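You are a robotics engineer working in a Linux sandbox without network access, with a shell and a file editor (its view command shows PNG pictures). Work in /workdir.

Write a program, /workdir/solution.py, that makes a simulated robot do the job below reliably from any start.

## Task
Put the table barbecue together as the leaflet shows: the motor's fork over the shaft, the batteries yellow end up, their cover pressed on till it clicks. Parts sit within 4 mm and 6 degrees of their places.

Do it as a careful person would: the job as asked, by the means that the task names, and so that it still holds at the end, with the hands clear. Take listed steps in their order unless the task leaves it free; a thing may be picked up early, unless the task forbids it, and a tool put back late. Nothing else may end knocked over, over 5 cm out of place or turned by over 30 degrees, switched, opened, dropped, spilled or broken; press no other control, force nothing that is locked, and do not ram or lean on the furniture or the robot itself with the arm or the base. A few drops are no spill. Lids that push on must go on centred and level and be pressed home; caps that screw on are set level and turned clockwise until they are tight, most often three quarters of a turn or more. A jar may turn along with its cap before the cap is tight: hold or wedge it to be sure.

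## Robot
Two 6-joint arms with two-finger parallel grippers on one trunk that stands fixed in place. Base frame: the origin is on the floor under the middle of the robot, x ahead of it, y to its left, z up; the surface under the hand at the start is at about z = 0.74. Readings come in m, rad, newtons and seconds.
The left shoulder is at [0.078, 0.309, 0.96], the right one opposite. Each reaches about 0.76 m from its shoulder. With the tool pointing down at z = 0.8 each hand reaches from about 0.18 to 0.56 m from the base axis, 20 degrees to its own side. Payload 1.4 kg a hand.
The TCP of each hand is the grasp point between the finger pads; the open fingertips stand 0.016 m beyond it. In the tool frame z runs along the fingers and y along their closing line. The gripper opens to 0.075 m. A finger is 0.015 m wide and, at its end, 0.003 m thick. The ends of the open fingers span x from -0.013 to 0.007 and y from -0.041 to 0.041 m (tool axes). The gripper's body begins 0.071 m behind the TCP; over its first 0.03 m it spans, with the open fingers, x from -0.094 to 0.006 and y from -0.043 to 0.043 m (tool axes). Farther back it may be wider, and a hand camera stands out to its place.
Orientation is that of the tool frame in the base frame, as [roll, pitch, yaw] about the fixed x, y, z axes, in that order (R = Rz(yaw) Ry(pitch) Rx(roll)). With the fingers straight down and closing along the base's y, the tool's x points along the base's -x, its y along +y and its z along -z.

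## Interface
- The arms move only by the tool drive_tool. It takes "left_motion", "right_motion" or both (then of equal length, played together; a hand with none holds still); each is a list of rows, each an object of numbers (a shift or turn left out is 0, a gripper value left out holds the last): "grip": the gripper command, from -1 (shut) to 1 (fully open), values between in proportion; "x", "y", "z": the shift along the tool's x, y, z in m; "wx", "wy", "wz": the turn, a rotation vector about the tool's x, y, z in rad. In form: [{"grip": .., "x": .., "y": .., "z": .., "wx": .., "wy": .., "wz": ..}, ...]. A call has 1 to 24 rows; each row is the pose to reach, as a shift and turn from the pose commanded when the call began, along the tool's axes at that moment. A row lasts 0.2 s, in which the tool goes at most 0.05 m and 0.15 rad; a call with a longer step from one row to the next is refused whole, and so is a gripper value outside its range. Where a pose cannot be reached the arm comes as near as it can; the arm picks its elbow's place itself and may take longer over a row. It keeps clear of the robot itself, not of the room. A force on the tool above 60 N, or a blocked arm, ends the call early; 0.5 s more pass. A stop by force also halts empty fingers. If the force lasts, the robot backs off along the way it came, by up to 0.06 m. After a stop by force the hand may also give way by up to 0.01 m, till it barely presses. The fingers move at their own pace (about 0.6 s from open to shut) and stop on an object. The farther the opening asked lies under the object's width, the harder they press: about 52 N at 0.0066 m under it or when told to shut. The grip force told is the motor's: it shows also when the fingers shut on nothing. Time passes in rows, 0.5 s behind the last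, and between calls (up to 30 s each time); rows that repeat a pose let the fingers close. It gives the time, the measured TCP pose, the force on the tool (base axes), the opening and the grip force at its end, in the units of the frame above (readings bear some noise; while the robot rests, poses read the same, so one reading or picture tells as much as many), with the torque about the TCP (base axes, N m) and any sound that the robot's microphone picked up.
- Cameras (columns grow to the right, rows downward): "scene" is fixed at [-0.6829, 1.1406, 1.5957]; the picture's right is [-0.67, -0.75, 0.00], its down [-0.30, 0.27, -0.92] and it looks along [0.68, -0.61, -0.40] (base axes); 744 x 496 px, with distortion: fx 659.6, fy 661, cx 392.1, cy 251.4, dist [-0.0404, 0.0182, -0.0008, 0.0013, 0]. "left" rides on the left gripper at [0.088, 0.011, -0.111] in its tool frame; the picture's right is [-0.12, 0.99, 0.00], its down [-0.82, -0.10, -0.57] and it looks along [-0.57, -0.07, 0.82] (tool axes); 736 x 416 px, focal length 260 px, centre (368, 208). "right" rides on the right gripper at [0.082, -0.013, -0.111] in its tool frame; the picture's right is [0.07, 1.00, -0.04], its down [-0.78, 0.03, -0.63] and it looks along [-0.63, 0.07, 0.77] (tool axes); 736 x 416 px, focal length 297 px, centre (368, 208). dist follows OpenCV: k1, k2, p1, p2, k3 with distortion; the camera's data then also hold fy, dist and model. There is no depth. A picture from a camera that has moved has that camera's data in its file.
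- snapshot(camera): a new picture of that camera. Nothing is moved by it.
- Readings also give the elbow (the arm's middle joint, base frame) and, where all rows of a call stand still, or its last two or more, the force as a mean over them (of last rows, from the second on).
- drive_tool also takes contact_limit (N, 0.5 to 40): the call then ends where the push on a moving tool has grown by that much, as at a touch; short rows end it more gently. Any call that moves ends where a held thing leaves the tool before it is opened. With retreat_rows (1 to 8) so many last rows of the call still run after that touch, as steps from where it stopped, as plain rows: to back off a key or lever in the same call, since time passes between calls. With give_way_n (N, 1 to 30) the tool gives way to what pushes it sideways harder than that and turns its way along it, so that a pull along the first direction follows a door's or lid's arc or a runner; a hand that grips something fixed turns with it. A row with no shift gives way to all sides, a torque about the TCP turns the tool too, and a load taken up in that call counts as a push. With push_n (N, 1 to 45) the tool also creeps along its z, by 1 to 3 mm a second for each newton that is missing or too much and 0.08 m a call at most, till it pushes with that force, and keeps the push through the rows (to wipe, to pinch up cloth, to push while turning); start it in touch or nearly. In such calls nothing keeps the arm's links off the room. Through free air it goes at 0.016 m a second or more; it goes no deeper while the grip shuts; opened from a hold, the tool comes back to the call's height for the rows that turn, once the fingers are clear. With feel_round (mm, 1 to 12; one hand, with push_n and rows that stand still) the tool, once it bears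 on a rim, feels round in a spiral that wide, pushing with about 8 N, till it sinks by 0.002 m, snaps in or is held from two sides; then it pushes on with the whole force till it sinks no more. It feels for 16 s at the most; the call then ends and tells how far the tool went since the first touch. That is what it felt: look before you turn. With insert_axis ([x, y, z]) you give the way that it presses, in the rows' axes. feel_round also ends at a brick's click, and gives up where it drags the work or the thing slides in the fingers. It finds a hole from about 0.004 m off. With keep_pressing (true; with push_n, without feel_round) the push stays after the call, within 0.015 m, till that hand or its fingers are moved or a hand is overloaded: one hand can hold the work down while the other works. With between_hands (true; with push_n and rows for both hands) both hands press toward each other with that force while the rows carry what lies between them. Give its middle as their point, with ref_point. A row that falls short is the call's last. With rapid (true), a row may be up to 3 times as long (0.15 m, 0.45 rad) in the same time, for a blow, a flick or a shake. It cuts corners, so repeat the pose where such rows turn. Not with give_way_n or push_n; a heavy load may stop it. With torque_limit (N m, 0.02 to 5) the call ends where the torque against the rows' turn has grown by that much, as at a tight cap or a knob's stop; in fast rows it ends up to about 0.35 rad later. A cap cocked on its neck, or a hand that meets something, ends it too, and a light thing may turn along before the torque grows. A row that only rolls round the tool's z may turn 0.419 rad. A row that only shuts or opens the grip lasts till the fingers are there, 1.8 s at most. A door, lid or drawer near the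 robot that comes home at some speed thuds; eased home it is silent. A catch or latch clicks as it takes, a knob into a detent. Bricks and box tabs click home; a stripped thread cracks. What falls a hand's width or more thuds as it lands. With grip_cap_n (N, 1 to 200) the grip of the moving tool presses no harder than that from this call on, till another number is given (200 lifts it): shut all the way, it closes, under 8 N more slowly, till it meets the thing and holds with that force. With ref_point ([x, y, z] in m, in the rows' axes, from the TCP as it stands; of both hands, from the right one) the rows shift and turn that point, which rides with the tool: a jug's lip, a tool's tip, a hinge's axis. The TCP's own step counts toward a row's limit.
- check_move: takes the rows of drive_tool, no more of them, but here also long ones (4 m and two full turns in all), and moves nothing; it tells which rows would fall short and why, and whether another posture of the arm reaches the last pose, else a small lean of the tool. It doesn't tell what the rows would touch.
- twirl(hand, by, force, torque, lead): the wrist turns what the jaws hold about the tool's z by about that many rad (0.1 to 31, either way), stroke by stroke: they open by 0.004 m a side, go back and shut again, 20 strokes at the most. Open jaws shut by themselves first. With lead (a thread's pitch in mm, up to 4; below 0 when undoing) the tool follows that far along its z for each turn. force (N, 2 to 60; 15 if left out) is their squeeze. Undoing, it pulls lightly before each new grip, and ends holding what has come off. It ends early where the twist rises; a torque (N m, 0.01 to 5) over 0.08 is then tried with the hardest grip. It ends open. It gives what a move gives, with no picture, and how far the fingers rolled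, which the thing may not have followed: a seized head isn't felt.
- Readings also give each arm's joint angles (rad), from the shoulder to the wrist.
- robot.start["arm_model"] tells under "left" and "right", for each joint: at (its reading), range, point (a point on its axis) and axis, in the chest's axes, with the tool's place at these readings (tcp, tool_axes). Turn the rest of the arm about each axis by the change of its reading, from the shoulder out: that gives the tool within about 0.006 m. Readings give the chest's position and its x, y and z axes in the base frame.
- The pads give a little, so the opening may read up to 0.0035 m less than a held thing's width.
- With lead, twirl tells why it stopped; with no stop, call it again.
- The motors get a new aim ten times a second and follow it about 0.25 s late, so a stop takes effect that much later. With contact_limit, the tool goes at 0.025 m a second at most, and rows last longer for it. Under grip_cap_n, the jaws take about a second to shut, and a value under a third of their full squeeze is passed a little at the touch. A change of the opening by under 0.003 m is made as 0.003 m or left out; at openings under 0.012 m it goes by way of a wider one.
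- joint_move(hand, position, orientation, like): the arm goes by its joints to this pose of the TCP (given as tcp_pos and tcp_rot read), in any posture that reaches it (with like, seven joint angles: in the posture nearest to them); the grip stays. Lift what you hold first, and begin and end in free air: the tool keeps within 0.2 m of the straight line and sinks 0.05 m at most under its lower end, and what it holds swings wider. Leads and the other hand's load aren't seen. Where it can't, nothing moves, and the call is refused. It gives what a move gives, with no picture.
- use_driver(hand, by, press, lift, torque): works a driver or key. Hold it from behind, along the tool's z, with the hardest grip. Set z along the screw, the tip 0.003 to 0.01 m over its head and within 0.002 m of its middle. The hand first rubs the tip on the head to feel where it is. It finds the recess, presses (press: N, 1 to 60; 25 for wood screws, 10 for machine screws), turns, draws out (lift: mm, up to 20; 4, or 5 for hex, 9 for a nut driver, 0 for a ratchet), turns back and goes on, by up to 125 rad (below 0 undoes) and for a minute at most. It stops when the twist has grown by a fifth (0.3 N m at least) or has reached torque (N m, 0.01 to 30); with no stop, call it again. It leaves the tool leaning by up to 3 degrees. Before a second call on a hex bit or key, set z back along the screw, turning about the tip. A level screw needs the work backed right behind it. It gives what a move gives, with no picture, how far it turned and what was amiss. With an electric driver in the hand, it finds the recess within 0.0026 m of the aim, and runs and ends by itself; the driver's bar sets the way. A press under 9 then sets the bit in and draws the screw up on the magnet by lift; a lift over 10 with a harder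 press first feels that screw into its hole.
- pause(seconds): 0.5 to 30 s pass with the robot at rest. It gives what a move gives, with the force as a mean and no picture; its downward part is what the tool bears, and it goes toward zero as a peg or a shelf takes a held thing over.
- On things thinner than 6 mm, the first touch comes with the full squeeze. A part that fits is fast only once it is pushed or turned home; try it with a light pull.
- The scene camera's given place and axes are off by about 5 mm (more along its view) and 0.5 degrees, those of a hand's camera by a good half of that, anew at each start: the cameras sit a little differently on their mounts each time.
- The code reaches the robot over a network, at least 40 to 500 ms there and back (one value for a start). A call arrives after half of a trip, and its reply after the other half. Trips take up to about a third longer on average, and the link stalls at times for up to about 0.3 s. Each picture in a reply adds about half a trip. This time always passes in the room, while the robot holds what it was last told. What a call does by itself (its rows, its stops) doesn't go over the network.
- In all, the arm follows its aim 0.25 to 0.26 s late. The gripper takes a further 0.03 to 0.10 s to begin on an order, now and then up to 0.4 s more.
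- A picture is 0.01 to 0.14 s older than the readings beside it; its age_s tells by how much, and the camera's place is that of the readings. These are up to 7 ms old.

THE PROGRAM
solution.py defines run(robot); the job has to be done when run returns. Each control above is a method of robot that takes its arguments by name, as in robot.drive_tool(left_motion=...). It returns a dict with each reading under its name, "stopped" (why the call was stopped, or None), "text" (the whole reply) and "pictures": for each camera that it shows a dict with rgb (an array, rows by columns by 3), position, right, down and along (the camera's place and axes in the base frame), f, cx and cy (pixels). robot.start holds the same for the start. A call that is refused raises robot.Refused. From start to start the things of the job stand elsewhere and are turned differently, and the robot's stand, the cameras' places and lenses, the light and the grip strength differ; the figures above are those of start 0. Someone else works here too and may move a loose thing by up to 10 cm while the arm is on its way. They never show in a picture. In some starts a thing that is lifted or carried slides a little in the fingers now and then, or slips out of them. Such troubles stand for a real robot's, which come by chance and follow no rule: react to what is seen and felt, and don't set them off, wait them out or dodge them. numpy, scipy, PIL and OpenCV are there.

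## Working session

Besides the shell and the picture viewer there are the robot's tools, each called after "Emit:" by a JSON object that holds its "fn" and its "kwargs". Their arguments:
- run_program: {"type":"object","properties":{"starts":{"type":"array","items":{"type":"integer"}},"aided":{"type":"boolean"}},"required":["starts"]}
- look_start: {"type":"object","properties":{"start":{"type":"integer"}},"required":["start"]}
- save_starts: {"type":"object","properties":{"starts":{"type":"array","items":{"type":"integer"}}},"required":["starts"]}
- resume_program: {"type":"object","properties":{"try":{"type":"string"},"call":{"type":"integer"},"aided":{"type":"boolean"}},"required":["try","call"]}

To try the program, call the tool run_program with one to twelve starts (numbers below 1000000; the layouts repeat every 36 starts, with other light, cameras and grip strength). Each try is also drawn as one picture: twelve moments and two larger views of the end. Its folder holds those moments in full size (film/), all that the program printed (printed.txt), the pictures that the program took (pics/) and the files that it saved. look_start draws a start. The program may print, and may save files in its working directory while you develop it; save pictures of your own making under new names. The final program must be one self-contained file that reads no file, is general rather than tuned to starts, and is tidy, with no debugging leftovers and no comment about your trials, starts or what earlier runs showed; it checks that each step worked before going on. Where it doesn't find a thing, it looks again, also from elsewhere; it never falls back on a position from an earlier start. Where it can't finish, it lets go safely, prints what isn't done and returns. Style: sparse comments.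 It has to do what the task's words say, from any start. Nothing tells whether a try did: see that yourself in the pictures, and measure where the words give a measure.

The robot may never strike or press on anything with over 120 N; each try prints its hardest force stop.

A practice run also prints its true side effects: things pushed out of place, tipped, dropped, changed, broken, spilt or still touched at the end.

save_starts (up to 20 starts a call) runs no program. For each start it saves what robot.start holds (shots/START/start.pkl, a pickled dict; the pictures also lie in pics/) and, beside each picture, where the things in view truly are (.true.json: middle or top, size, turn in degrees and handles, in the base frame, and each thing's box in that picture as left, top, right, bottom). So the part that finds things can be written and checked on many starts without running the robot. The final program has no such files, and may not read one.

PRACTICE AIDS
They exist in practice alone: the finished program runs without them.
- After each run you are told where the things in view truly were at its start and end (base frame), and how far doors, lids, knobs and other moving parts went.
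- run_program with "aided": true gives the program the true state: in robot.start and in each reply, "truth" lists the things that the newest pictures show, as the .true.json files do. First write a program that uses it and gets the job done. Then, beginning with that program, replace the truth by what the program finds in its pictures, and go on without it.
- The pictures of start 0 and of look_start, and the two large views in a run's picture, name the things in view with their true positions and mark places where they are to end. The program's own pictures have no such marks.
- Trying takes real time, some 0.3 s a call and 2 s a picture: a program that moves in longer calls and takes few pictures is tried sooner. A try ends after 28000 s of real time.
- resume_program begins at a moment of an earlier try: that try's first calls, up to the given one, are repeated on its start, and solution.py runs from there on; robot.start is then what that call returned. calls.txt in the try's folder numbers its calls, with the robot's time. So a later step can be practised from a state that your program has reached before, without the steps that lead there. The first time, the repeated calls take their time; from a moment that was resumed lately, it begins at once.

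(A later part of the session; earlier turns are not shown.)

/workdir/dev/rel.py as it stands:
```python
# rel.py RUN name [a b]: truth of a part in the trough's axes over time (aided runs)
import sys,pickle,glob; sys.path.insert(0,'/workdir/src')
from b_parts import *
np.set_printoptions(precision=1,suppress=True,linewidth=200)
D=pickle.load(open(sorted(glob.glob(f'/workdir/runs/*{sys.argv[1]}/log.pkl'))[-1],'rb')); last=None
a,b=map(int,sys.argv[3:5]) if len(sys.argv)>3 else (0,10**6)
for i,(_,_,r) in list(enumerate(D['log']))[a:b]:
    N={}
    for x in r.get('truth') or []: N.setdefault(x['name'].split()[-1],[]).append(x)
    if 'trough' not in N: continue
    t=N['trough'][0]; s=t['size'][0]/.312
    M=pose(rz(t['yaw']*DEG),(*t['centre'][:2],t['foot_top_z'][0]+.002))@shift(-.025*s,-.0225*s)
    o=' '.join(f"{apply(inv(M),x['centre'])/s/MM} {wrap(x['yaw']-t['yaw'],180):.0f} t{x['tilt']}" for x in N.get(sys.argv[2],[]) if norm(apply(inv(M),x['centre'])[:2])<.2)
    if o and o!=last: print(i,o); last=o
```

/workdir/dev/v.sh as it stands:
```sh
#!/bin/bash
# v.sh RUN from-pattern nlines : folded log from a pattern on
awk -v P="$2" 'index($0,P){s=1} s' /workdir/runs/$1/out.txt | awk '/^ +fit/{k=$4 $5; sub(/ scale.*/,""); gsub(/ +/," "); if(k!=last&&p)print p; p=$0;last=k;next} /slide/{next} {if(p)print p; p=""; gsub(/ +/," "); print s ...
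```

Emit:
{"fn": "run_program", "kwargs": {"starts": [174,175,176,178,179,187,180,181], "aided": true}}

```text
start 174: the program ran to its end; ended at 1146 s after 616 calls; force stops 0; side effects: none; picture: runs/037_start174/film.png
truly, at the start (base frame, m): barbecue trough middle [0.507, 0.018, 0.81], turned 9.0 degrees; charcoal grate middle [0.235, 0.0, 0.757], turned -100.0 degrees; notched spit rest middle [0.381, -0.34, 0.766], turned 3.0 degrees; notched spit rest middle [0.379, -0.299, 0.766], turned 3.0 degrees; brass worm shaft middle [0.317, -0.412, 0.752], turned 175.0 degrees; red spit motor middle [0.271, -0.182, 0.762], turned 162.0 degrees; blue battery middle [0.295, -0.569, 0.754], turned -147.0 degrees; blue battery middle [0.45, -0.479, 0.754], turned -67.0 degrees; cogged spit middle [0.286, 0.426, 0.753], turned -80.0 degrees; cogged spit middle [0.294, 0.381, 0.753], turned -80.0 degrees; cogged spit middle [0.302, 0.336, 0.753], turned -80.0 degrees; cogged spit middle [0.309, 0.291, 0.753], turned -80.0 degrees; cogged spit middle [0.317, 0.246, 0.753], turned -80.0 degrees; cogged spit middle [0.324, 0.202, 0.753], turned -80.0 degrees; red cog guard middle [0.697, -0.48, 0.742], turned 63.0 degrees; battery cover middle [0.65, -0.216, 0.744], turned -28.0 degrees
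truly, at the end (base frame, m): barbecue trough middle [0.395, -0.053, 0.81], turned -105.0 degrees; charcoal grate middle [0.38, -0.023, 0.805], turned 75.0 degrees; notched spit rest middle [0.451, -0.042, 0.843], turned 76.0 degrees; notched spit rest middle [0.31, -0.005, 0.843], turned 75.0 degrees; brass worm shaft middle [0.471, -0.049, 0.839], turned -105.0 degrees; red spit motor middle [0.433, -0.194, 0.833], turned -105.0 degrees; cogged spit middle [0.369, 0.077, 0.861], turned -105.0 degrees; cogged spit middle [0.36, 0.039, 0.861], turned -105.0 degrees; cogged spit middle [0.351, 0.003, 0.861], turned -105.0 degrees; cogged spit middle [0.34, -0.033, 0.861], turned -105.0 degrees; cogged spit middle [0.331, -0.07, 0.861], turned -105.0 degrees; cogged spit middle [0.322, -0.106, 0.861], turned -105.0 degrees; red cog guard middle [0.489, -0.053, 0.891], turned 75.0 degrees; battery cover middle [0.432, -0.199, 0.873], turned -104.0 degrees; shaft block middle [0.317, -0.412, 0.741], turned -95.0 degrees; spit rack middle [0.342, 0.32, 0.743], turned -80.0 degrees
grate:r5@30 c drag:l14/14>-108 grate:r14@10 rest:r37@20 rest:r35@0 shaft:r81@20 motor:r13@0 battery:r13@0 battery:r57@0 cover:r8@52 x x x x x press14! spit:l4@20 spit:l3@10 spit:l2@0 c guard:r84@47 The barbecue is put together. 2027s

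start 175: the program ran to its end; ended at 1186 s after 654 calls; force stops 0; side effects: none; picture: runs/037_start175/film.png
truly, at the start (base frame, m): barbecue trough middle [0.612, -0.161, 0.826], turned 11.0 degrees; charcoal grate middle [0.348, -0.11, 0.774], turned -95.0 degrees; notched spit rest middle [0.356, -0.403, 0.783], turned -4.0 degrees; notched spit rest middle [0.359, -0.363, 0.783], turned -4.0 degrees; brass worm shaft middle [0.377, -0.469, 0.769], turned 178.0 degrees; red spit motor middle [0.326, -0.276, 0.779], turned -67.0 degrees; blue battery middle [0.72, -0.52, 0.771], turned -86.0 degrees; blue battery middle [0.394, -0.659, 0.771], turned 37.0 degrees; cogged spit middle [0.433, 0.338, 0.77], turned -90.0 degrees; cogged spit middle [0.433, 0.294, 0.77], turned -90.0 degrees; cogged spit middle [0.433, 0.248, 0.77], turned -90.0 degrees; cogged spit middle [0.433, 0.204, 0.77], turned -90.0 degrees; cogged spit middle [0.433, 0.16, 0.77], turned -90.0 degrees; cogged spit middle [0.434, 0.115, 0.77], turned -90.0 degrees; red cog guard middle [0.379, -0.535, 0.759], turned 6.0 degrees; battery cover middle [0.63, -0.442, 0.761], turned 136.0 degrees
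truly, at the end (base frame, m): barbecue trough middle [0.427, -0.07, 0.826], turned -158.0 degrees; charcoal grate middle [0.441, -0.041, 0.821], turned 23.0 degrees; notched spit rest middle [0.468, -0.108, 0.859], turned 22.0 degrees; notched spit rest middle [0.414, 0.026, 0.859], turned 22.0 degrees; brass worm shaft middle [0.476, -0.127, 0.855], turned -158.0 degrees; red spit motor middle [0.338, -0.184, 0.849], turned -158.0 degrees; cogged spit middle [0.515, 0.027, 0.876], turned -158.0 degrees; cogged spit middle [0.48, 0.014, 0.876], turned -158.0 degrees; cogged spit middle [0.444, 0.001, 0.876], turned -158.0 degrees; cogged spit middle [0.411, -0.014, 0.876], turned -158.0 degrees; cogged spit middle [0.376, -0.027, 0.876], turned -158.0 degrees; cogged spit middle [0.341, -0.043, 0.876], turned -158.0 degrees; red cog guard middle [0.482, -0.142, 0.905], turned 22.0 degrees; battery cover middle [0.333, -0.185, 0.888], turned -157.0 degrees; shaft block middle [0.377, -0.47, 0.759], turned -92.0 degrees; slotted block middle [0.358, -0.385, 0.759], turned -94.0 degrees
[trough LOST #38] found[ 17 -56   0   0   0  -2] grate:r5@30 c c drag:r11/22>-162 drag:r11/11>-159 grate:r15@20 rest:r36@10 rest:r37@20 ? shaft:r80@10 motor:r13@0 battery:r57@0 aside battery:r10@60 battery:r57@0 cover:r0@-30 x x press22! spit:l4@20 spit:l3@10 spit:l4@20 spit:l5@30 c c guard:r92@20 The barbecue is put together. 2153s

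start 176: the program ran to its end; ended at 1197 s after 682 calls; force stops 0; side effects: none; picture: runs/037_start176/film.png
truly, at the start (base frame, m): barbecue trough middle [0.671, 0.022, 0.813], turned -9.0 degrees; charcoal grate middle [0.359, 0.114, 0.76], turned 161.0 degrees; notched spit rest middle [0.331, -0.244, 0.768], turned -10.0 degrees; notched spit rest middle [0.339, -0.203, 0.768], turned -10.0 degrees; brass worm shaft middle [0.298, -0.31, 0.754], turned 178.0 degrees; red spit motor middle [0.373, -0.117, 0.764], turned 70.0 degrees; blue battery middle [0.536, -0.15, 0.756], turned 28.0 degrees; blue battery middle [0.278, -0.46, 0.756], turned -1.0 degrees; cogged spit middle [0.514, 0.524, 0.755], turned -95.0 degrees; cogged spit middle [0.51, 0.478, 0.755], turned -95.0 degrees; cogged spit middle [0.506, 0.432, 0.755], turned -95.0 degrees; cogged spit middle [0.502, 0.386, 0.755], turned -95.0 degrees; cogged spit middle [0.499, 0.339, 0.755], turned -95.0 degrees; cogged spit middle [0.495, 0.294, 0.755], turned -95.0 degrees; red cog guard middle [0.387, -0.379, 0.744], turned 4.0 degrees; battery cover middle [0.622, -0.232, 0.746], turned 15.0 degrees
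truly, at the end (base frame, m): barbecue trough middle [0.388, 0.016, 0.813], turned -160.0 degrees; charcoal grate middle [0.403, 0.046, 0.808], turned 20.0 degrees; notched spit rest middle [0.429, -0.025, 0.847], turned 20.0 degrees; notched spit rest middle [0.379, 0.116, 0.847], turned 20.0 degrees; brass worm shaft middle [0.435, -0.045, 0.843], turned -160.0 degrees; red spit motor middle [0.291, -0.097, 0.836], turned -160.0 degrees; cogged spit middle [0.482, 0.113, 0.865], turned -160.0 degrees; cogged spit middle [0.446, 0.101, 0.865], turned -160.0 degrees; cogged spit middle [0.41, 0.088, 0.865], turned -160.0 degrees; cogged spit middle [0.373, 0.074, 0.865], turned -161.0 degrees; cogged spit middle [0.338, 0.062, 0.865], turned -160.0 degrees; cogged spit middle [0.302, 0.048, 0.865], turned -161.0 degrees; red cog guard middle [0.444, -0.06, 0.895], turned 20.0 degrees; battery cover middle [0.286, -0.099, 0.877], turned -160.0 degrees; shaft block middle [0.298, -0.311, 0.743], turned -92.0 degrees; spit rack middle [0.542, 0.405, 0.745], turned -95.0 degrees
grate:l8@52 x x slid5 c c c drag:l10/26>-171 drag:l17/17>-165 grate:l14@10 c rest:r37@20 ? rest:r38@30 slid4 shaft:r80@10 motor:r34@-15 battery:r81@20 battery:r79@0 pullbattery cover[ 0.1  1.1 -0.6 -1.  -0.2 -2. ][-0.12 -0.01 -0.  ] cover:r2@0 press22! spit:l2@0 spit:l3@10 c spit:l3@10 c spit:l4@20 c guard:r114@20 The barbecue is put together. 2168s

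start 178: the program ran to its end; ended at 1209 s after 696 calls; force stops 0; side effects: none; picture: runs/037_start178/film.png
truly, at the start (base frame, m): barbecue trough middle [0.594, -0.081, 0.815], turned 3.0 degrees; charcoal grate middle [0.293, -0.058, 0.761], turned -94.0 degrees; notched spit rest middle [0.474, -0.322, 0.769], turned 4.0 degrees; notched spit rest middle [0.471, -0.279, 0.769], turned 4.0 degrees; brass worm shaft middle [0.38, -0.452, 0.755], turned 1.0 degrees; red spit motor middle [0.297, -0.227, 0.766], turned 25.0 degrees; blue battery middle [0.67, -0.366, 0.757], turned -156.0 degrees; blue battery middle [0.624, -0.224, 0.757], turned -139.0 degrees; cogged spit middle [0.421, 0.355, 0.756], turned -80.0 degrees; cogged spit middle [0.429, 0.309, 0.756], turned -80.0 degrees; cogged spit middle [0.437, 0.263, 0.756], turned -80.0 degrees; cogged spit middle [0.445, 0.219, 0.756], turned -80.0 degrees; cogged spit middle [0.453, 0.172, 0.756], turned -80.0 degrees; cogged spit middle [0.461, 0.127, 0.756], turned -80.0 degrees; red cog guard middle [0.348, -0.572, 0.745], turned 1.0 degrees; battery cover middle [0.538, -0.534, 0.747], turned 155.0 degrees
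truly, at the end (base frame, m): barbecue trough middle [0.354, -0.028, 0.815], turned 175.0 degrees; charcoal grate middle [0.381, -0.008, 0.809], turned -5.0 degrees; notched spit rest middle [0.389, 0.067, 0.848], turned -5.0 degrees; notched spit rest middle [0.375, -0.082, 0.848], turned -5.0 degrees; brass worm shaft middle [0.371, -0.103, 0.844], turned -5.0 degrees; red spit motor middle [0.218, -0.09, 0.838], turned 175.0 degrees; cogged spit middle [0.482, 0.024, 0.866], turned 175.0 degrees; cogged spit middle [0.443, 0.023, 0.866], turned 175.0 degrees; cogged spit middle [0.404, 0.027, 0.866], turned 175.0 degrees; cogged spit middle [0.366, 0.031, 0.866], turned 175.0 degrees; cogged spit middle [0.327, 0.035, 0.866], turned 175.0 degrees; cogged spit middle [0.289, 0.038, 0.866], turned 175.0 degrees; red cog guard middle [0.371, -0.121, 0.897], turned -5.0 degrees; battery cover middle [0.213, -0.089, 0.879], turned 175.0 degrees; shaft block middle [0.38, -0.452, 0.744], turned -89.0 degrees; slotted block middle [0.473, -0.303, 0.744], turned -85.0 degrees
[trough LOST #38] found[59 39  0  0  0 -3] grate:r6@40 x c drag:r22/22>180 grate:l14@10 c c c rest:r35@0 rest:r38@30 shaft:r79@0 motor:r35@0 battery:r215@40 battery:r214@30 aside cover:r26@20 cover:r13@0 press14! spit:l2@0 c spit:l3@10 spit:l4@20 c c spit:l6@40 [spit LOST #610] found[-5 -2 21  0 -1  0] spit:l48@20 guard:r79@0 The barbecue is put together. 2109s

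start 179: the program ran to its end; ended at 512 s after 205 calls; force stops 0; side effects: none; picture: runs/037_start179/film.png
truly, at the start (base frame, m): barbecue trough middle [0.685, -0.089, 0.819], turned -21.0 degrees; charcoal grate middle [0.317, -0.037, 0.766], turned -99.0 degrees; notched spit rest middle [0.342, -0.328, 0.775], turned -12.0 degrees; notched spit rest middle [0.349, -0.29, 0.775], turned -12.0 degrees; brass worm shaft middle [0.364, -0.399, 0.761], turned 166.0 degrees; red spit motor middle [0.457, -0.104, 0.771], turned -120.0 degrees; blue battery middle [0.458, 0.073, 0.763], turned 92.0 degrees; blue battery middle [0.386, -0.227, 0.763], turned 152.0 degrees; cogged spit middle [0.455, 0.436, 0.762], turned -89.0 degrees; cogged spit middle [0.456, 0.391, 0.762], turned -89.0 degrees; cogged spit middle [0.456, 0.346, 0.762], turned -89.0 degrees; cogged spit middle [0.457, 0.3, 0.762], turned -89.0 degrees; cogged spit middle [0.457, 0.255, 0.762], turned -89.0 degrees; cogged spit middle [0.458, 0.209, 0.762], turned -89.0 degrees; red cog guard middle [0.343, -0.545, 0.751], turned 160.0 degrees; battery cover middle [0.668, -0.291, 0.753], turned -78.0 degrees
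truly, at the end (base frame, m): barbecue trough middle [0.685, -0.07, 0.819], turned -26.0 degrees; charcoal grate middle [0.398, 0.048, 0.791], turned -152.0 degrees; notched spit rest middle [0.342, -0.328, 0.775], turned -12.0 degrees; notched spit rest middle [0.349, -0.29, 0.775], turned -12.0 degrees; brass worm shaft middle [0.364, -0.399, 0.761], turned 166.0 degrees; red spit motor middle [0.397, -0.142, 0.771], turned -122.0 degrees; blue battery middle [0.464, 0.077, 0.763], turned 92.0 degrees; blue battery middle [0.386, -0.227, 0.763], turned 152.0 degrees; cogged spit middle [0.455, 0.436, 0.762], turned -89.0 degrees; cogged spit middle [0.456, 0.391, 0.762], turned -89.0 degrees; cogged spit middle [0.456, 0.346, 0.762], turned -89.0 degrees; cogged spit middle [0.457, 0.3, 0.762], turned -89.0 degrees; cogged spit middle [0.457, 0.255, 0.762], turned -89.0 degrees; cogged spit middle [0.458, 0.209, 0.762], turned -89.0 degrees; red cog guard middle [0.343, -0.545, 0.751], turned 160.0 degrees; battery cover middle [0.668, -0.291, 0.753], turned -78.0 degrees
grate:r10@60 slid4 [trough LOST #54] found[-5  1  0  0  0  0] [trough LOST #66] found[1 1 0 0 0 0] [trough LOST #77] found[-1 -2  0  0  0  0] [trough LOST #88] found[0 0 0 0 0 0] [trough LOST #99] found[0 0 0 0 0 0] [trough LOST #110] found[-1 -1  0  0  0  0] slid5 slid3 x x [trough LOST #133] found[-1 22  0  0  0 -5] [trough LOST #145] found[-3 -2  0  0  0  0] [right arm was stopped #155] back grate:r10@60 [trough LOST #184] found[0 0 0 0 0 0] [right arm was stopped #195] Not done: grate, spit rest, spit rest, worm shaft, motor, battery, battery, battery cover, spit, spit, spit, spit, spit, spit, cog guard, the cover's click. 1168s

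start 187: the program ran to its end; ended at 1060 s after 660 calls; force stops 0; side effects: none; picture: runs/037_start187/film.png
truly, at the start (base frame, m): barbecue trough middle [0.553, -0.153, 0.82], turned -102.0 degrees; charcoal grate middle [0.359, -0.072, 0.765], turned -94.0 degrees; notched spit rest middle [0.385, -0.42, 0.774], turned 7.0 degrees; notched spit rest middle [0.38, -0.377, 0.774], turned 7.0 degrees; brass worm shaft middle [0.384, -0.484, 0.759], turned -176.0 degrees; red spit motor middle [0.306, -0.281, 0.77], turned 116.0 degrees; blue battery middle [0.726, -0.472, 0.761], turned -57.0 degrees; blue battery middle [0.747, -0.416, 0.761], turned 53.0 degrees; cogged spit middle [0.458, 0.345, 0.76], turned -88.0 degrees; cogged spit middle [0.46, 0.298, 0.76], turned -88.0 degrees; cogged spit middle [0.462, 0.251, 0.76], turned -88.0 degrees; cogged spit middle [0.464, 0.203, 0.76], turned -88.0 degrees; cogged spit middle [0.466, 0.156, 0.76], turned -88.0 degrees; cogged spit middle [0.468, 0.108, 0.76], turned -88.0 degrees; red cog guard middle [0.42, -0.639, 0.749], turned -158.0 degrees; battery cover middle [0.592, -0.39, 0.751], turned -73.0 degrees
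truly, at the end (base frame, m): barbecue trough middle [0.418, -0.057, 0.82], turned -174.0 degrees; charcoal grate middle [0.44, -0.03, 0.814], turned -174.0 degrees; notched spit rest middle [0.434, 0.045, 0.855], turned 6.0 degrees; notched spit rest middle [0.449, -0.108, 0.855], turned 6.0 degrees; brass worm shaft middle [0.452, -0.129, 0.85], turned -174.0 degrees; red spit motor middle [0.293, -0.145, 0.844], turned -174.0 degrees; cogged spit middle [0.536, 0.017, 0.873], turned -175.0 degrees; cogged spit middle [0.497, 0.012, 0.873], turned -175.0 degrees; cogged spit middle [0.458, 0.008, 0.873], turned -174.0 degrees; cogged spit middle [0.418, 0.005, 0.873], turned -174.0 degrees; cogged spit middle [0.379, 0.001, 0.873], turned -174.0 degrees; cogged spit middle [0.34, -0.004, 0.873], turned -174.0 degrees; red cog guard middle [0.454, -0.147, 0.904], turned -174.0 degrees; battery cover middle [0.288, -0.145, 0.885], turned 5.0 degrees; shaft block middle [0.384, -0.483, 0.748], turned -86.0 degrees; slotted block middle [0.382, -0.397, 0.748], turned -82.0 degrees
grate:r17@40 c drag:r12/12>-174 grate:r15@20 rest:r36@10 slid18 slid-18 rest:r38@30 shaft:r80@10 c motor:r13@0 aside battery:r10@60 battery:r68@0 aside battery:r10@60 battery:r79@0 cover:r16@30 press34! spit:l4@20 spit:l3@10 spit:l4@20 c c c spit:l4@20 spit:l6@40 guard:r103@20 The barbecue is put together. 1989s

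start 180: the program ran to its end; ended at 972 s after 596 calls; force stops 0; side effects: none; picture: runs/037_start180/film.png
truly, at the start (base frame, m): barbecue trough middle [0.64, -0.092, 0.82], turned -173.0 degrees; charcoal grate middle [0.388, -0.016, 0.767], turned -106.0 degrees; notched spit rest middle [0.466, -0.328, 0.776], turned 1.0 degrees; notched spit rest middle [0.465, -0.287, 0.776], turned 1.0 degrees; brass worm shaft middle [0.378, -0.399, 0.761], turned -6.0 degrees; red spit motor middle [0.331, -0.204, 0.772], turned -109.0 degrees; blue battery middle [0.459, -0.206, 0.763], turned -28.0 degrees; blue battery middle [0.414, -0.559, 0.763], turned 86.0 degrees; cogged spit middle [0.473, 0.387, 0.763], turned -99.0 degrees; cogged spit middle [0.466, 0.343, 0.763], turned -99.0 degrees; cogged spit middle [0.46, 0.297, 0.763], turned -99.0 degrees; cogged spit middle [0.453, 0.253, 0.763], turned -99.0 degrees; cogged spit middle [0.446, 0.207, 0.763], turned -99.0 degrees; cogged spit middle [0.439, 0.163, 0.763], turned -99.0 degrees; red cog guard middle [0.435, -0.487, 0.752], turned 4.0 degrees; battery cover middle [0.626, -0.415, 0.754], turned 26.0 degrees
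truly, at the end (base frame, m): barbecue trough middle [0.449, -0.029, 0.82], turned -168.0 degrees; charcoal grate middle [0.468, -0.003, 0.814], turned -169.0 degrees; notched spit rest middle [0.453, 0.07, 0.853], turned 13.0 degrees; notched spit rest middle [0.484, -0.073, 0.853], turned 12.0 degrees; brass worm shaft middle [0.488, -0.094, 0.849], turned 12.0 degrees; red spit motor middle [0.339, -0.126, 0.843], turned -168.0 degrees; cogged spit middle [0.554, 0.054, 0.871], turned -168.0 degrees; cogged spit middle [0.517, 0.045, 0.871], turned -168.0 degrees; cogged spit middle [0.48, 0.038, 0.871], turned -168.0 degrees; cogged spit middle [0.443, 0.03, 0.871], turned -168.0 degrees; cogged spit middle [0.406, 0.022, 0.871], turned -168.0 degrees; cogged spit middle [0.368, 0.013, 0.871], turned -168.0 degrees; red cog guard middle [0.493, -0.111, 0.901], turned 12.0 degrees; battery cover middle [0.334, -0.127, 0.883], turned -167.0 degrees; shaft block middle [0.378, -0.398, 0.751], turned -96.0 degrees; slotted block middle [0.466, -0.307, 0.751], turned -89.0 degrees
grate:r18@47 drag:r11/11>-173 drag:l3/3>-169 rest:r37@20 rest:r38@30 x x slid-1 shaft:r80@10 motor:r15@20 battery:r68@0 battery:r79@0 cover:r17@40 x x x press14! spit:l3@10 c c spit:l3@10 spit:l4@20 spit:l5@30 c spit:l6@40 c spit:l7@47 guard:r114@20 The barbecue is put together. 1956s

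start 181: the program ran to its end; ended at 1127 s after 578 calls; force stops 0; side effects: none; picture: runs/037_start181/film.png
truly, at the start (base frame, m): barbecue trough middle [0.52, -0.13, 0.828], turned -92.0 degrees; charcoal grate middle [0.335, -0.045, 0.776], turned -91.0 degrees; notched spit rest middle [0.4, -0.375, 0.785], turned 3.0 degrees; notched spit rest middle [0.398, -0.335, 0.785], turned 3.0 degrees; brass worm shaft middle [0.424, -0.458, 0.77], turned 177.0 degrees; red spit motor middle [0.338, -0.251, 0.781], turned -10.0 degrees; blue battery middle [0.49, -0.602, 0.773], turned 59.0 degrees; blue battery middle [0.73, -0.351, 0.773], turned -60.0 degrees; cogged spit middle [0.445, 0.409, 0.772], turned -81.0 degrees; cogged spit middle [0.452, 0.366, 0.772], turned -81.0 degrees; cogged spit middle [0.459, 0.322, 0.772], turned -81.0 degrees; cogged spit middle [0.466, 0.278, 0.772], turned -81.0 degrees; cogged spit middle [0.473, 0.234, 0.772], turned -81.0 degrees; cogged spit middle [0.479, 0.19, 0.772], turned -81.0 degrees; red cog guard middle [0.48, -0.533, 0.761], turned 0.0 degrees; battery cover middle [0.631, -0.396, 0.763], turned -53.0 degrees
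truly, at the end (base frame, m): barbecue trough middle [0.41, -0.037, 0.828], turned -127.0 degrees; charcoal grate middle [0.407, -0.005, 0.822], turned -127.0 degrees; notched spit rest middle [0.351, 0.039, 0.86], turned 52.0 degrees; notched spit rest middle [0.465, -0.048, 0.86], turned 53.0 degrees; brass worm shaft middle [0.482, -0.062, 0.856], turned -127.0 degrees; red spit motor middle [0.391, -0.179, 0.85], turned -127.0 degrees; cogged spit middle [0.435, 0.091, 0.877], turned -128.0 degrees; cogged spit middle [0.414, 0.061, 0.877], turned -127.0 degrees; cogged spit middle [0.391, 0.032, 0.877], turned -127.0 degrees; cogged spit middle [0.369, 0.003, 0.877], turned -128.0 degrees; cogged spit middle [0.346, -0.027, 0.877], turned -128.0 degrees; cogged spit middle [0.323, -0.056, 0.877], turned -127.0 degrees; red cog guard middle [0.495, -0.071, 0.907], turned 53.0 degrees; battery cover middle [0.388, -0.183, 0.889], turned -128.0 degrees; shaft block middle [0.424, -0.457, 0.761], turned -93.0 degrees; slotted block middle [0.399, -0.353, 0.76], turned -87.0 degrees
grate:r15@20 drag:r7/7>-128 grate:r14@10 rest:r37@20 rest:r36@10 shaft:r81@20 motor:r24@0 battery:r48@20 battery:r74@52 cover:r6@40 press28! spit:l3@10 guard:r114@20 The barbecue is put together. 1950s
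```

```bash
cd /workdir && W=190 dev/v.sh 037_start179 "STATE" 200 | awk '/STATE/{s=1} s' | head -60
```

```text
STATE 33
 cost 2.2 2.2
 fit 644 pic 37 trough 0.72/1749 d [ 2.8 1.8 1.7 0.1 0.1 -0.1]
NOTE grate:r10@60 38
 fit 646 pic 39 grate 0.63/2888 d [ 2.1 2.9 -1.9 0.5 0.5 0.1]
 fit 648 pic 42 grate 0.54/3634 d [-1.4 1.5 -0.4 0.1 0. 0.2]
 width 0.0108 miss [-0.35 0.63 0.23 0.2 0.01 0. ]
 offset [ 0.81 -0.17 -0.3 -0.1 0.35 0.04]
 fit 649 pic 45 grate 0.50/3729 d [-0.2 -0.4 0.3 -0.1 0.1 0.1]
 fit 685 pic 47 grate 0.51/3800 d [ 0.4 4.8 1.6 -0.9 0.2 0. ]
STATE 48
 fit 687 pic 51 trough 0.39/210 d [ 1.4 0.8 0.2 0. -0. -0.7]
 fit 721 pic 51 grate 0.39/2323 d [ 0.6 -0.5 0.9 -0.2 -0.2 0. ]
NOTE slid4 52
 fit 723 pic 51 grate 0.56/3829 d [ 0.1 -0.2 0.5 1.3 3.9 -0. ]
 over [-0. -0.] [ 0.3 -0.59 70.06 -0.04 0.26 -0.22] miss [ 0.23 -0.65 -2.54 0.05 0.25 -0.21] [ 2.5 1.6 -0.6]
 fit 727 pic 53 trough 0.28/369 d [-1.9 -0.7 0.9 -0.1 0.1 0.1]
NOTE [the trough is not where it should be #54] 54
STATE 53
 find trough [658.54 -96.15 742.38] [0.77 0.6 0.77 0.6 0.59 0.52 0.56 0.48] [0.6]
NOTE found[-5 1 0 0 0 0] 64
 fit 728 pic 59 trough 0.59/2349 d [-0.2 0.1 0.8 -0.1 -0.1 -0. ]
 fit 729 pic 63 trough 0.54/2659 d [-1.3 -1.2 4.4 -0.5 -0.3 -0. ]
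 fit 730 pic 61 trough 0.56/2400 d [ 3.4 0.1 0.9 0.3 0.2 -0.1]
STATE 63
 fit 734 pic 65 trough 0.26/573 d [ 0.5 -0.4 -1.3 0. -0.1 -0.2]
NOTE [the trough is not where it should be #66] 66
STATE 65
 find trough [658.58 -95.01 743.05] [0.79 0.58 0.79 0.58 0.6 0.47 0.56 0.45] [0.58]
NOTE found[1 1 0 0 0 0] 75
 fit 735 pic 70 trough 0.58/2305 d [ 1.4 -1.6 -1.1 -0.1 0. -0.1]
 fit 736 pic 74 trough 0.55/2639 d [-1.5 1.2 1.6 -0.1 -0.1 0.1]
 fit 737 pic 72 trough 0.56/2359 d [ 2.1 -0.7 0.1 0.3 0.2 -0.2]
STATE 74
 fit 741 pic 76 trough 0.18/598 d [ 0.1 -3.1 -0.9 -0.2 0. 0.2]
NOTE [the trough is not where it should be #77] 77
STATE 76
 find trough [658.57 -98.12 743.77] [0.81 0.59 0.81 0.59 0.71 0.56 0.62 0.51] [0.59]
NOTE found[-1 -2 0 0 0 0] 86
 fit 742 pic 81 trough 0.61/2297 d [ 0.4 -0.3 -0.6 -0.2 -0.1 -0. ]
 fit 743 pic 85 trough 0.55/2641 d [-1.2 2.1 0.8 -0.1 -0. 0.2]
 fit 744 pic 83 trough 0.55/2387 d [ 1.7 0.2 -0. 0.3 0.3 -0.1]
STATE 85
 fit 748 pic 87 trough 0.16/495 d [ 1.6 3.5 -1.5 0.1 -0.1 0.3]
NOTE [the trough is not where it should be #88] 88
STATE 87
 find trough [658.44 -97.18 744.32] [0.8 0.58 0.8 0.58 0.74 0.58 0.56 0.41] [0.58]
NOTE found[0 0 0 0 0 0] 97
 fit 749 pic 92 trough 0.60/2309 d [ 0.4 -0.2 -0.2 -0.2 -0.2 -0. ]
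 fit 750 pic 96 trough 0.53/2642 d [ 0.6 1.6 0.9 -0.1 -0. 0.2]
 fit 751 pic 94 trough 0.55/2361 d [ 1.4 -0.6 -0.1 0.3 0.3 -0.1]
STATE 96
 fit 755 pic 98 trough 0.33/624 d [ 3. -0.9 1.2 -0. 0.1 0.3]
NOTE [the trough is not where it should be #99] 99
STATE 98
 find trough [659.04 -96.7 744.49] [0.8 0.59 0.79 0.58 0.71 0.57 0.56 0.45] [0.58]
NOTE found[0 0 0 0 0 0] 108
 fit 756 pic 103 trough 0.59/2313 d [ 0.1 -0.2 -0.3 -0.2 0. -0. ]
 fit 757 pic 107 trough 0.55/2659 d [-1.8 0.2 0.4 -0.1 0.1 0. ]
 fit 758 pic 105 trough 0.56/2367 d [ 1.7 0.3 0.2 0.3 0.3 -0.1]
```

View /workdir/runs/037_start179/film.png

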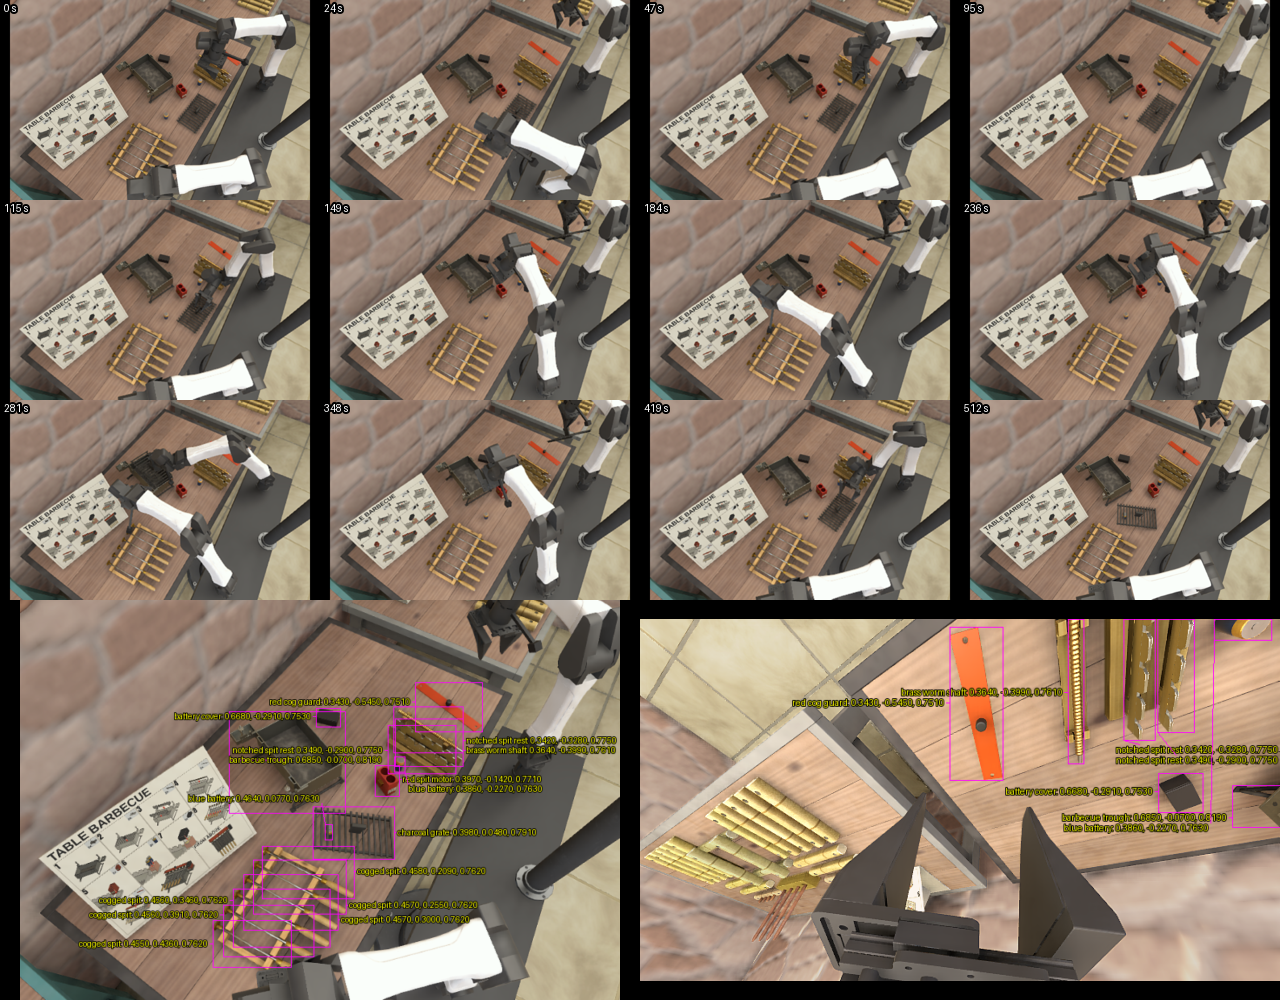

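```bash
cd /workdir && python dev/sf.py 037_start179 2 1 f723 f727 f734 p53 && W=200 dev/v.sh 037_start179 "STATE 107" 90 | grep -v "find trough"; python dev/rel.py 037_start179 grate 48 160 | awk 'NR%3==0' | cut -c1-120 | head -30
```

```text
STATE 107
 fit 762 pic 109 trough 0.22/594 d [ 0.2 -1.6 -1.1 -0.1 -0. 0.2]
NOTE [the trough is not where it should be #110] 110
STATE 109
NOTE found[-1 -1 0 0 0 0] 119
 fit 763 pic 114 trough 0.59/2323 d [ 0.7 0.3 -0.1 -0.2 -0.1 -0. ]
 fit 764 pic 118 trough 0.56/2632 d [-0.6 -0.7 0.6 -0.1 0.1 0. ]
 fit 765 pic 116 trough 0.55/2388 d [ 1.5 0.4 -0. 0.3 0.3 -0.1]
STATE 118
 fit 767 pic 121 trough 0.47/330 d [ 4. 7.9 -0.4 0. 0. -1.3]
 fit 820 pic 121 grate 0.37/2204 d [ 0.7 -0.6 0.3 -0.6 -0.1 0.1]
NOTE slid5 122
 fit 822 pic 121 grate 0.50/3665 d [ 9.8 -4.3 -1.2 -0.5 0. 0.1]
 over [-0. -0.] [ 1.18 -6.56 69.57 -1.87 -0.18 -0.28] miss [-0.75 -4.69 -2.79 -1.83 0.49 -0.26] [ 2.1 -1.4 -0.4]
 fit 824 pic 123 trough 0.39/350 d [ 4.8 3.7 0. 0. -0. -0.2]
 fit 877 pic 123 grate 0.25/2554 d [ 0.4 -0.4 -0.6 0.8 0.8 0.3]
NOTE slid3 124
 fit 879 pic 123 grate 0.52/3641 d [ 3.5 -2.1 2.3 -0.8 0.7 0.5]
 over [-0. -0.] [ 2.88 -1.33 70.34 0.45 -0.83 -0.65] miss [ 1.41 -2.18 2.59 0.12 -0.94 -0.67] [-0.5 -3.7 2.1]
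 over [-0. -0.] [ 3.09 -0.59 68.46 0.4 -0.89 -0.64] miss [ 1.82 -1.47 4.76 0.06 -0.98 -0.65] [-6. -8.7 3.8]
 down 58 [ 2.9 -1.47 7.29 -0.07 -1.55 -0.83] [-3.2 -6.1 2.6]
NOTE x 127
 over [-0. -0.] [-2.13 15. 73.51 3.26 0.21 1.25] miss [ 2.35 11.18 1.97 3.17 -0.96 1.2 ] [2.1 1.4 1.7]
 over [-0. -0.] [ 1.24 7.36 71.69 1.82 -0.31 0.49] miss [ 2.87 4.65 4.1 1.61 -0.94 0.46] [-6.9 -2.3 1.6]
 down 62 [ 3.56 4.67 7.14 1.45 -1.32 0.24] [1.2 0.8 1.9]
NOTE x 131
 fit 883 pic 132 trough 0.17/723 d [ 0. 2.4 1.1 0. 0.3 -0.1]
NOTE [the trough is not where it should be #133] 133
STATE 132
NOTE found[-1 22 0 0 0 -5] 142
 fit 884 pic 141 trough 0.57/2761 d [ 0. -0.1 0.7 -0.2 0. 0. ]
 fit 885 pic 137 trough 0.61/2363 d [ 0.6 -1.7 -1. -0.1 -0. -0.1]
 fit 886 pic 139 trough 0.56/2276 d [ 1.4 -0.6 -0.1 0.3 0.3 -0.1]
STATE 141
 fit 890 pic 144 trough 0.21/701 d [-0.3 -0.5 0.2 -0. 0.1 -0.2]
NOTE [the trough is not where it should be #145] 145
STATE 144
NOTE found[-3 -2 0 0 0 0] 154
 fit 891 pic 149 trough 0.63/2746 d [-0.1 -0.3 0. -0.4 -0. -0. ]
 fit 892 pic 151 trough 0.63/2747 d [ 0.1 -0.1 -0.1 -0.1 0. -0. ]
 fit 893 pic 153 trough 0.63/2753 d [ 0.1 -0.1 -0.1 -0.1 0. -0. ]
STATE 153
 !! 154 drive_tool {'right hand out of reach, approached as far as the arm can': 'row 22 (row 22: the arm would meet the other arm; short by 0.022 m and 0.035 rad)'}
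NOTE [the right arm was stopped #155] 155
STATE 154
NOTE back 155
 fit 929 pic 158 grate 0.51/3666 d [ 0.6 -0.2 -1.9 -1.1 1.1 0.3]
 down 10 [-0.48 -1.05 -0.07 -0.31 0.3 -0.15] [-0.1 0.5 0.1]
 down 6 [ 0.12 -0.45 1.32 0.06 -0.07 -0.2 ] [-1.1 -0.3 2.2]
 down 2 [ 0.62 0.95 2.91 0.33 -0.27 0.01] [-1.1 -0.3 1.7]
 down -1 [ 1.49 1.05 2.98 0.5 -0.32 0.07] [-1.2 -0.2 3.9]
 fit 931 pic 167 grate 0.59/3190 d [ -2.2 -13.1 -0.2 0.3 0. -1. ]
STATE 167
 cost 4.9 3.3
 fit 933 pic 170 trough 0.72/1719 d [ 5. 1.5 -0.7 0.1 0.2 -0.1]
NOTE grate:r10@60 171
 fit 935 pic 172 grate 0.58/3367 d [ 0.5 0.4 -0.5 0.3 0.1 0.3]
 fit 937 pic 175 grate 0.50/3661 d [-1.3 0.8 -0. 0.1 0.1 0.4]
 width 0.0108 miss [-0.72 -0.6 0.28 -0.24 0.1 0.13]
 offset [1.12 0.38 0.18 0.18 0. 0.17]
 fit 938 pic 178 grate 0.51/3641 d [-0.1 -1.1 0.3 -0.3 0. -0.3]
 fit 974 pic 180 grate 0.54/3904 d [ 0.2 2.3 2.1 -1.1 0.2 0. ]
STATE 180
 fit 978 pic 183 trough 0.18/607 d [ 0.2 -1.1 0.4 -0.2 0.1 0.2]
NOTE [the trough is not where it should be #184] 184
STATE 183
NOTE found[0 0 0 0 0 0] 193
 fit 979 pic 188 trough 0.63/2701 d [-0. -0.1 -0.6 -0.1 0. -0. ]
 fit 980 pic 190 trough 0.64/2711 d [ 0.1 -0.1 -0.2 -0. 0. 0. ]
 fit 981 pic 192 trough 0.64/2702 d [ 0. -0. -0.1 -0. -0. 0. ]
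STATE 192
 !! 194 drive_tool {'right hand out of reach, approached as far as the arm can': 'row 4 (row 4: the arm would meet the other arm; short by 0.027 m and 0.035 rad)'}
NOTE [the right arm was stopped #195] 195
Stopped: the job makes no headway.
 fit 1017 pic 198 grate 0.54/3801 d [-0.9 -0.5 -1.2 -0.4 0.4 0.2]
 down 10 [ 9.19 9.81 17.68 3.72 -3.74 -0.39] [-0.5 -1.2 8.6]
 fit 1019 pic 204 grate 0.45/2195 d [ 6.7 1.5 3.3 0.1 -0.4 -1.9]
Not done: grate, spit rest, spit rest, worm shaft, motor, battery, battery, battery cover, spit, spit, spit, spit, spit, spit, cog guard, the cover's click.
grate:r10@60 slid4 [trough LOST #54] found[-5 1 0 0 0 0] [trough LOST #66] found[1 1 0 0 0 0] [trough LOST #77] found[-1 -2 0 0 0 0] [trough LOST #88] found[0 0 0 0 0 0] [trough LOST #99] found[0 0 0 
52 [  1.9  -2.7 145.8] -1 t5
65 [ -8.1  -2.2 152.9] 0 t4
77 [ -9.1  -2.6 179.5] 1 t3
97 [ -4.5  -3.  144.8] 0 t5
108 [ -3.6  -2.7 147.8] 0 t6
122 [ -3.4 -21.4 144.8] 4 t9
127 [ -6.8 -10.  151.9] 6 t6
130 [ -5.9 -14.1 147.8] 6 t4
142 [-15.9  -9.9 151.9] 0 t2
145 [-19.9  -4.  174.4] 1 t2
```

View /workdir/view/a.png

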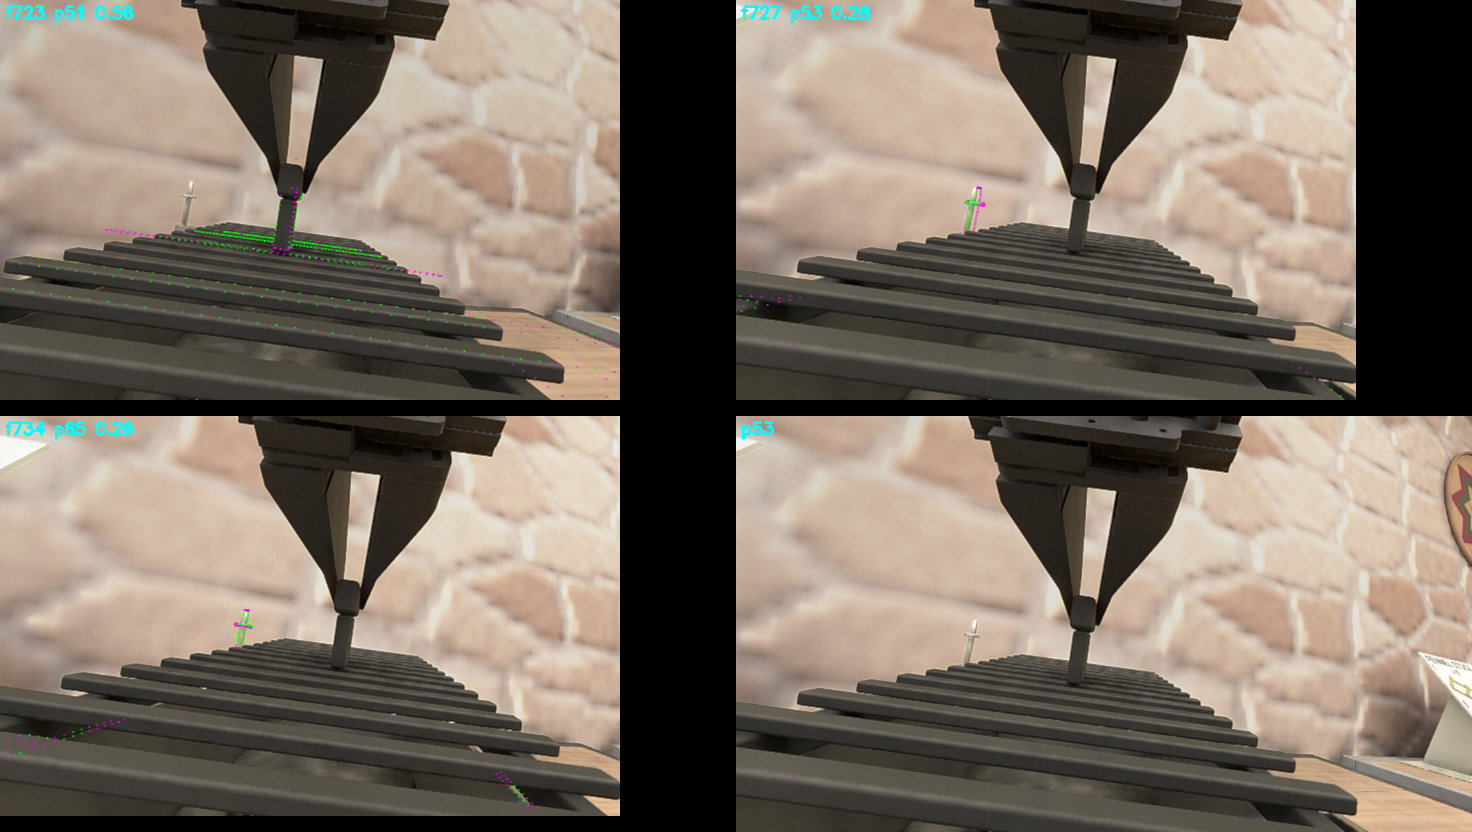

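```bash
cd /workdir && sed -n 95,247p src/a_geom.py
```

```text
def twist_between(a, b):
    return np.concatenate([b[..., :3, 3] - a[..., :3, 3],
                           turn_of(b[..., :3, :3] @ a[..., :3, :3].mT)], -1)


def lever(arm):
    """Maps a twist about one point to the twist about a point that lies `arm` from it."""
    m = np.eye(6)
    m[:3, 3:] = np.cross(arm, np.eye(3))
    return m


def both(rotation):
    return np.kron(np.eye(2), rotation)


def sigmas(x, y, z, roll, pitch, yaw):
    return np.array([x * MM, y * MM, z * MM, roll * DEG, pitch * DEG, yaw * DEG])


def combinations(*values):
    return [grid.ravel() for grid in np.meshgrid(*values, indexing="ij")]


# ---------------------------------------------------------------- solid models

class Solid:
    """A convex solid between two rings of corners. Edges are rows of x, y, z and a radius."""

    def __init__(self, low, high, edges=None):
        low, high = np.asarray(low, float), np.asarray(high, float)
        self.corners = np.r_[low, high]
        if edges is None:
            edges = np.r_[ring_edges(low), ring_edges(high), with_radius(np.stack([low, high], 1))]
        self.edges = edges


def with_radius(pairs):
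    return np.concatenate([pairs, np.zeros((len(pairs), 2, 1))], 2)


def ring_edges(ring):
    return with_radius(np.stack([ring, np.roll(ring, 1, 0)], 1))


def circle(centre, axis, radius):
    a = unit(np.cross(axis, np.eye(3)[np.argmin(np.abs(axis))]))
    b = np.cross(unit(np.asarray(axis, float)), a)
    t = np.arange(24)[:, None] * np.pi / 12
    return np.asarray(centre) + radius / np.cos(np.pi / 24) * (np.cos(t) * a + np.sin(t) * b)


def prism(outline, axis, low, high):
    outline = np.asarray(outline, float)
    return Solid(np.insert(outline, axis, low, 1), np.insert(outline, axis, high, 1))


def box(x0, x1, y0, y1, z0, z1):
    return prism([(x0, y0), (x1, y0), (x1, y1), (x0, y1)], 2, z0, z1)


def walls(x0, x1, y0, y1, z0, z1, t):
    return [box(x0, x1, y0, y0 + t, z0, z1), box(x0, x1, y1 - t, y1, z0, z1),
            box(x0, x0 + t, y0 + t, y1 - t, z0, z1), box(x1 - t, x1, y0 + t, y1 - t, z0, z1)]


def rod(a, b, ra, rb=None, rims=(True, True)):
    a, b = np.asarray(a, float), np.asarray(b, float)
    rb = ra if rb is None else rb
    rings = circle(a, b - a, ra), circle(b, b - a, rb)
    edges = [np.array([[[*a, side * ra], [*b, side * rb]] for side in (1, -1)])]
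    edges += [ring_edges(ring) for ring, sharp in zip(rings, rims) if sharp]
    return Solid(*rings, np.concatenate(edges))


class Shape:
    """A union of convex solids, given in millimetres, with points along its edges. Its round
    solids may look thicker or thinner by the share `ragged`."""

    def __init__(self, solids, marks=(), step=2.5, ragged=0.0):
        self.ragged = ragged
        faces = [np.unique(ConvexHull(s.corners).equations.round(3), axis=0) for s in solids]
        self.first = np.cumsum([0] + [len(f) for f in faces[:-1]])
        self.faces = (np.concatenate(faces) * [1, 1, 1, MM]).astype(np.float32)
        self.hulls = [s.corners * MM for s in solids]
        self.corners = np.concatenate(self.hulls)
        self.low, self.high = self.corners.min(0), self.corners.max(0)
        self.middle = (self.low + self.high) / 2
        self.extent = norm(self.corners - self.middle, axis=1).max()

        edges = np.concatenate([s.edges for s in solids] + list(marks)) * MM
        along = edges[:, 1] - edges[:, 0]
        length = norm(along[:, :3], axis=1)
        count = np.maximum(1, np.round(length / (step * MM))).astype(int)
        index = np.repeat(np.arange(len(edges)), count)
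        share = np.concatenate([(np.arange(n) + 0.5) / n for n in count])
        samples = edges[index, 0] + share[:, None] * along[index]
        tangent = unit(along[index, :3])

        a = unit(np.cross(tangent, [0.53, 0.64, 0.55]))
        b = np.cross(tangent, a)
        filled = sum(self.depth(samples[:, :3] + 0.4 * MM * (np.cos(t) * a + np.sin(t) * b)) > 0
                     for t in np.arange(16) * np.pi / 8)
        marked = index >= len(edges) - sum(len(m) for m in marks)
        keep = marked | (samples[:, 3] != 0) | (filled < 8)
        self.source = index[keep], share[keep]  # build: drop
        self.points, self.radius = samples[keep, :3], samples[keep, 3]
        self.tangent, self.length = tangent[keep], (length / count)[index][keep]
        probes = np.r_[self.corners, self.points]
        self.probes = probes[np.unique(np.floor(probes / 0.012), axis=0, return_index=True)[1]]

    def joined(self, pieces):
        """This shape as it looks with other shapes on it, each at a pose in its axes."""
        whole = copy(self)
        for shape, at in pieces:
            whole.first = np.r_[whole.first, len(whole.faces) + shape.first]
            whole.faces = np.r_[whole.faces, np.float32(shape.faces @ inv(at))]
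            whole.points = np.r_[whole.points, apply(at, shape.points)]
            whole.tangent = np.r_[whole.tangent, shape.tangent @ at[:3, :3].T]
            whole.radius = np.r_[whole.radius, shape.radius]
            whole.length = np.r_[whole.length, shape.length]
        return whole

    def heights(self, points):
        return self.faces[:, :3] @ points.T.astype(np.float32) + self.faces[:, 3:]

    def depth(self, points):
        """How far each point lies inside the shape; outside, about minus its distance."""
        return -np.maximum.reduceat(self.heights(points), self.first).min(0)

    def distance(self, points, within):
        """About how far each point is from the shape; only roughly where that is over `within`."""
        far = norm(points - points.clip(self.low, self.high), axis=-1)
        near = far < within
        if near.any():
            far[near] = np.maximum(-self.depth(points[near]), np.where(far[near] > 0, far[near], -1))
        return far

    def hides(self, eye, points, margin=-0.2 * MM):
        if len(points) * len(self.faces) > 300000:
            return np.concatenate([self.hides(eye, some, margin) for some in np.array_split(points, 2)])
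        start = self.heights(eye[None]) - np.float32(margin)
        rate = self.heights(points) - np.float32(margin) - start
        rate[np.abs(rate) < 1e-9] = 1e-9
        at = -start / rate
        enter = np.maximum.reduceat(np.where(rate < 0, at, 0), self.first)
        leave = np.minimum.reduceat(np.where(rate > 0, at, 1), self.first)
        return (np.maximum(enter, 0) < np.minimum(leave, 1)).any(0)

    def outline(self, eye):
        """Edge points as seen from the eye; those of round solids lie on the silhouette."""
        side = unit(np.cross(self.tangent, self.points - eye))
        return self.points + self.radius[:, None] * side
```

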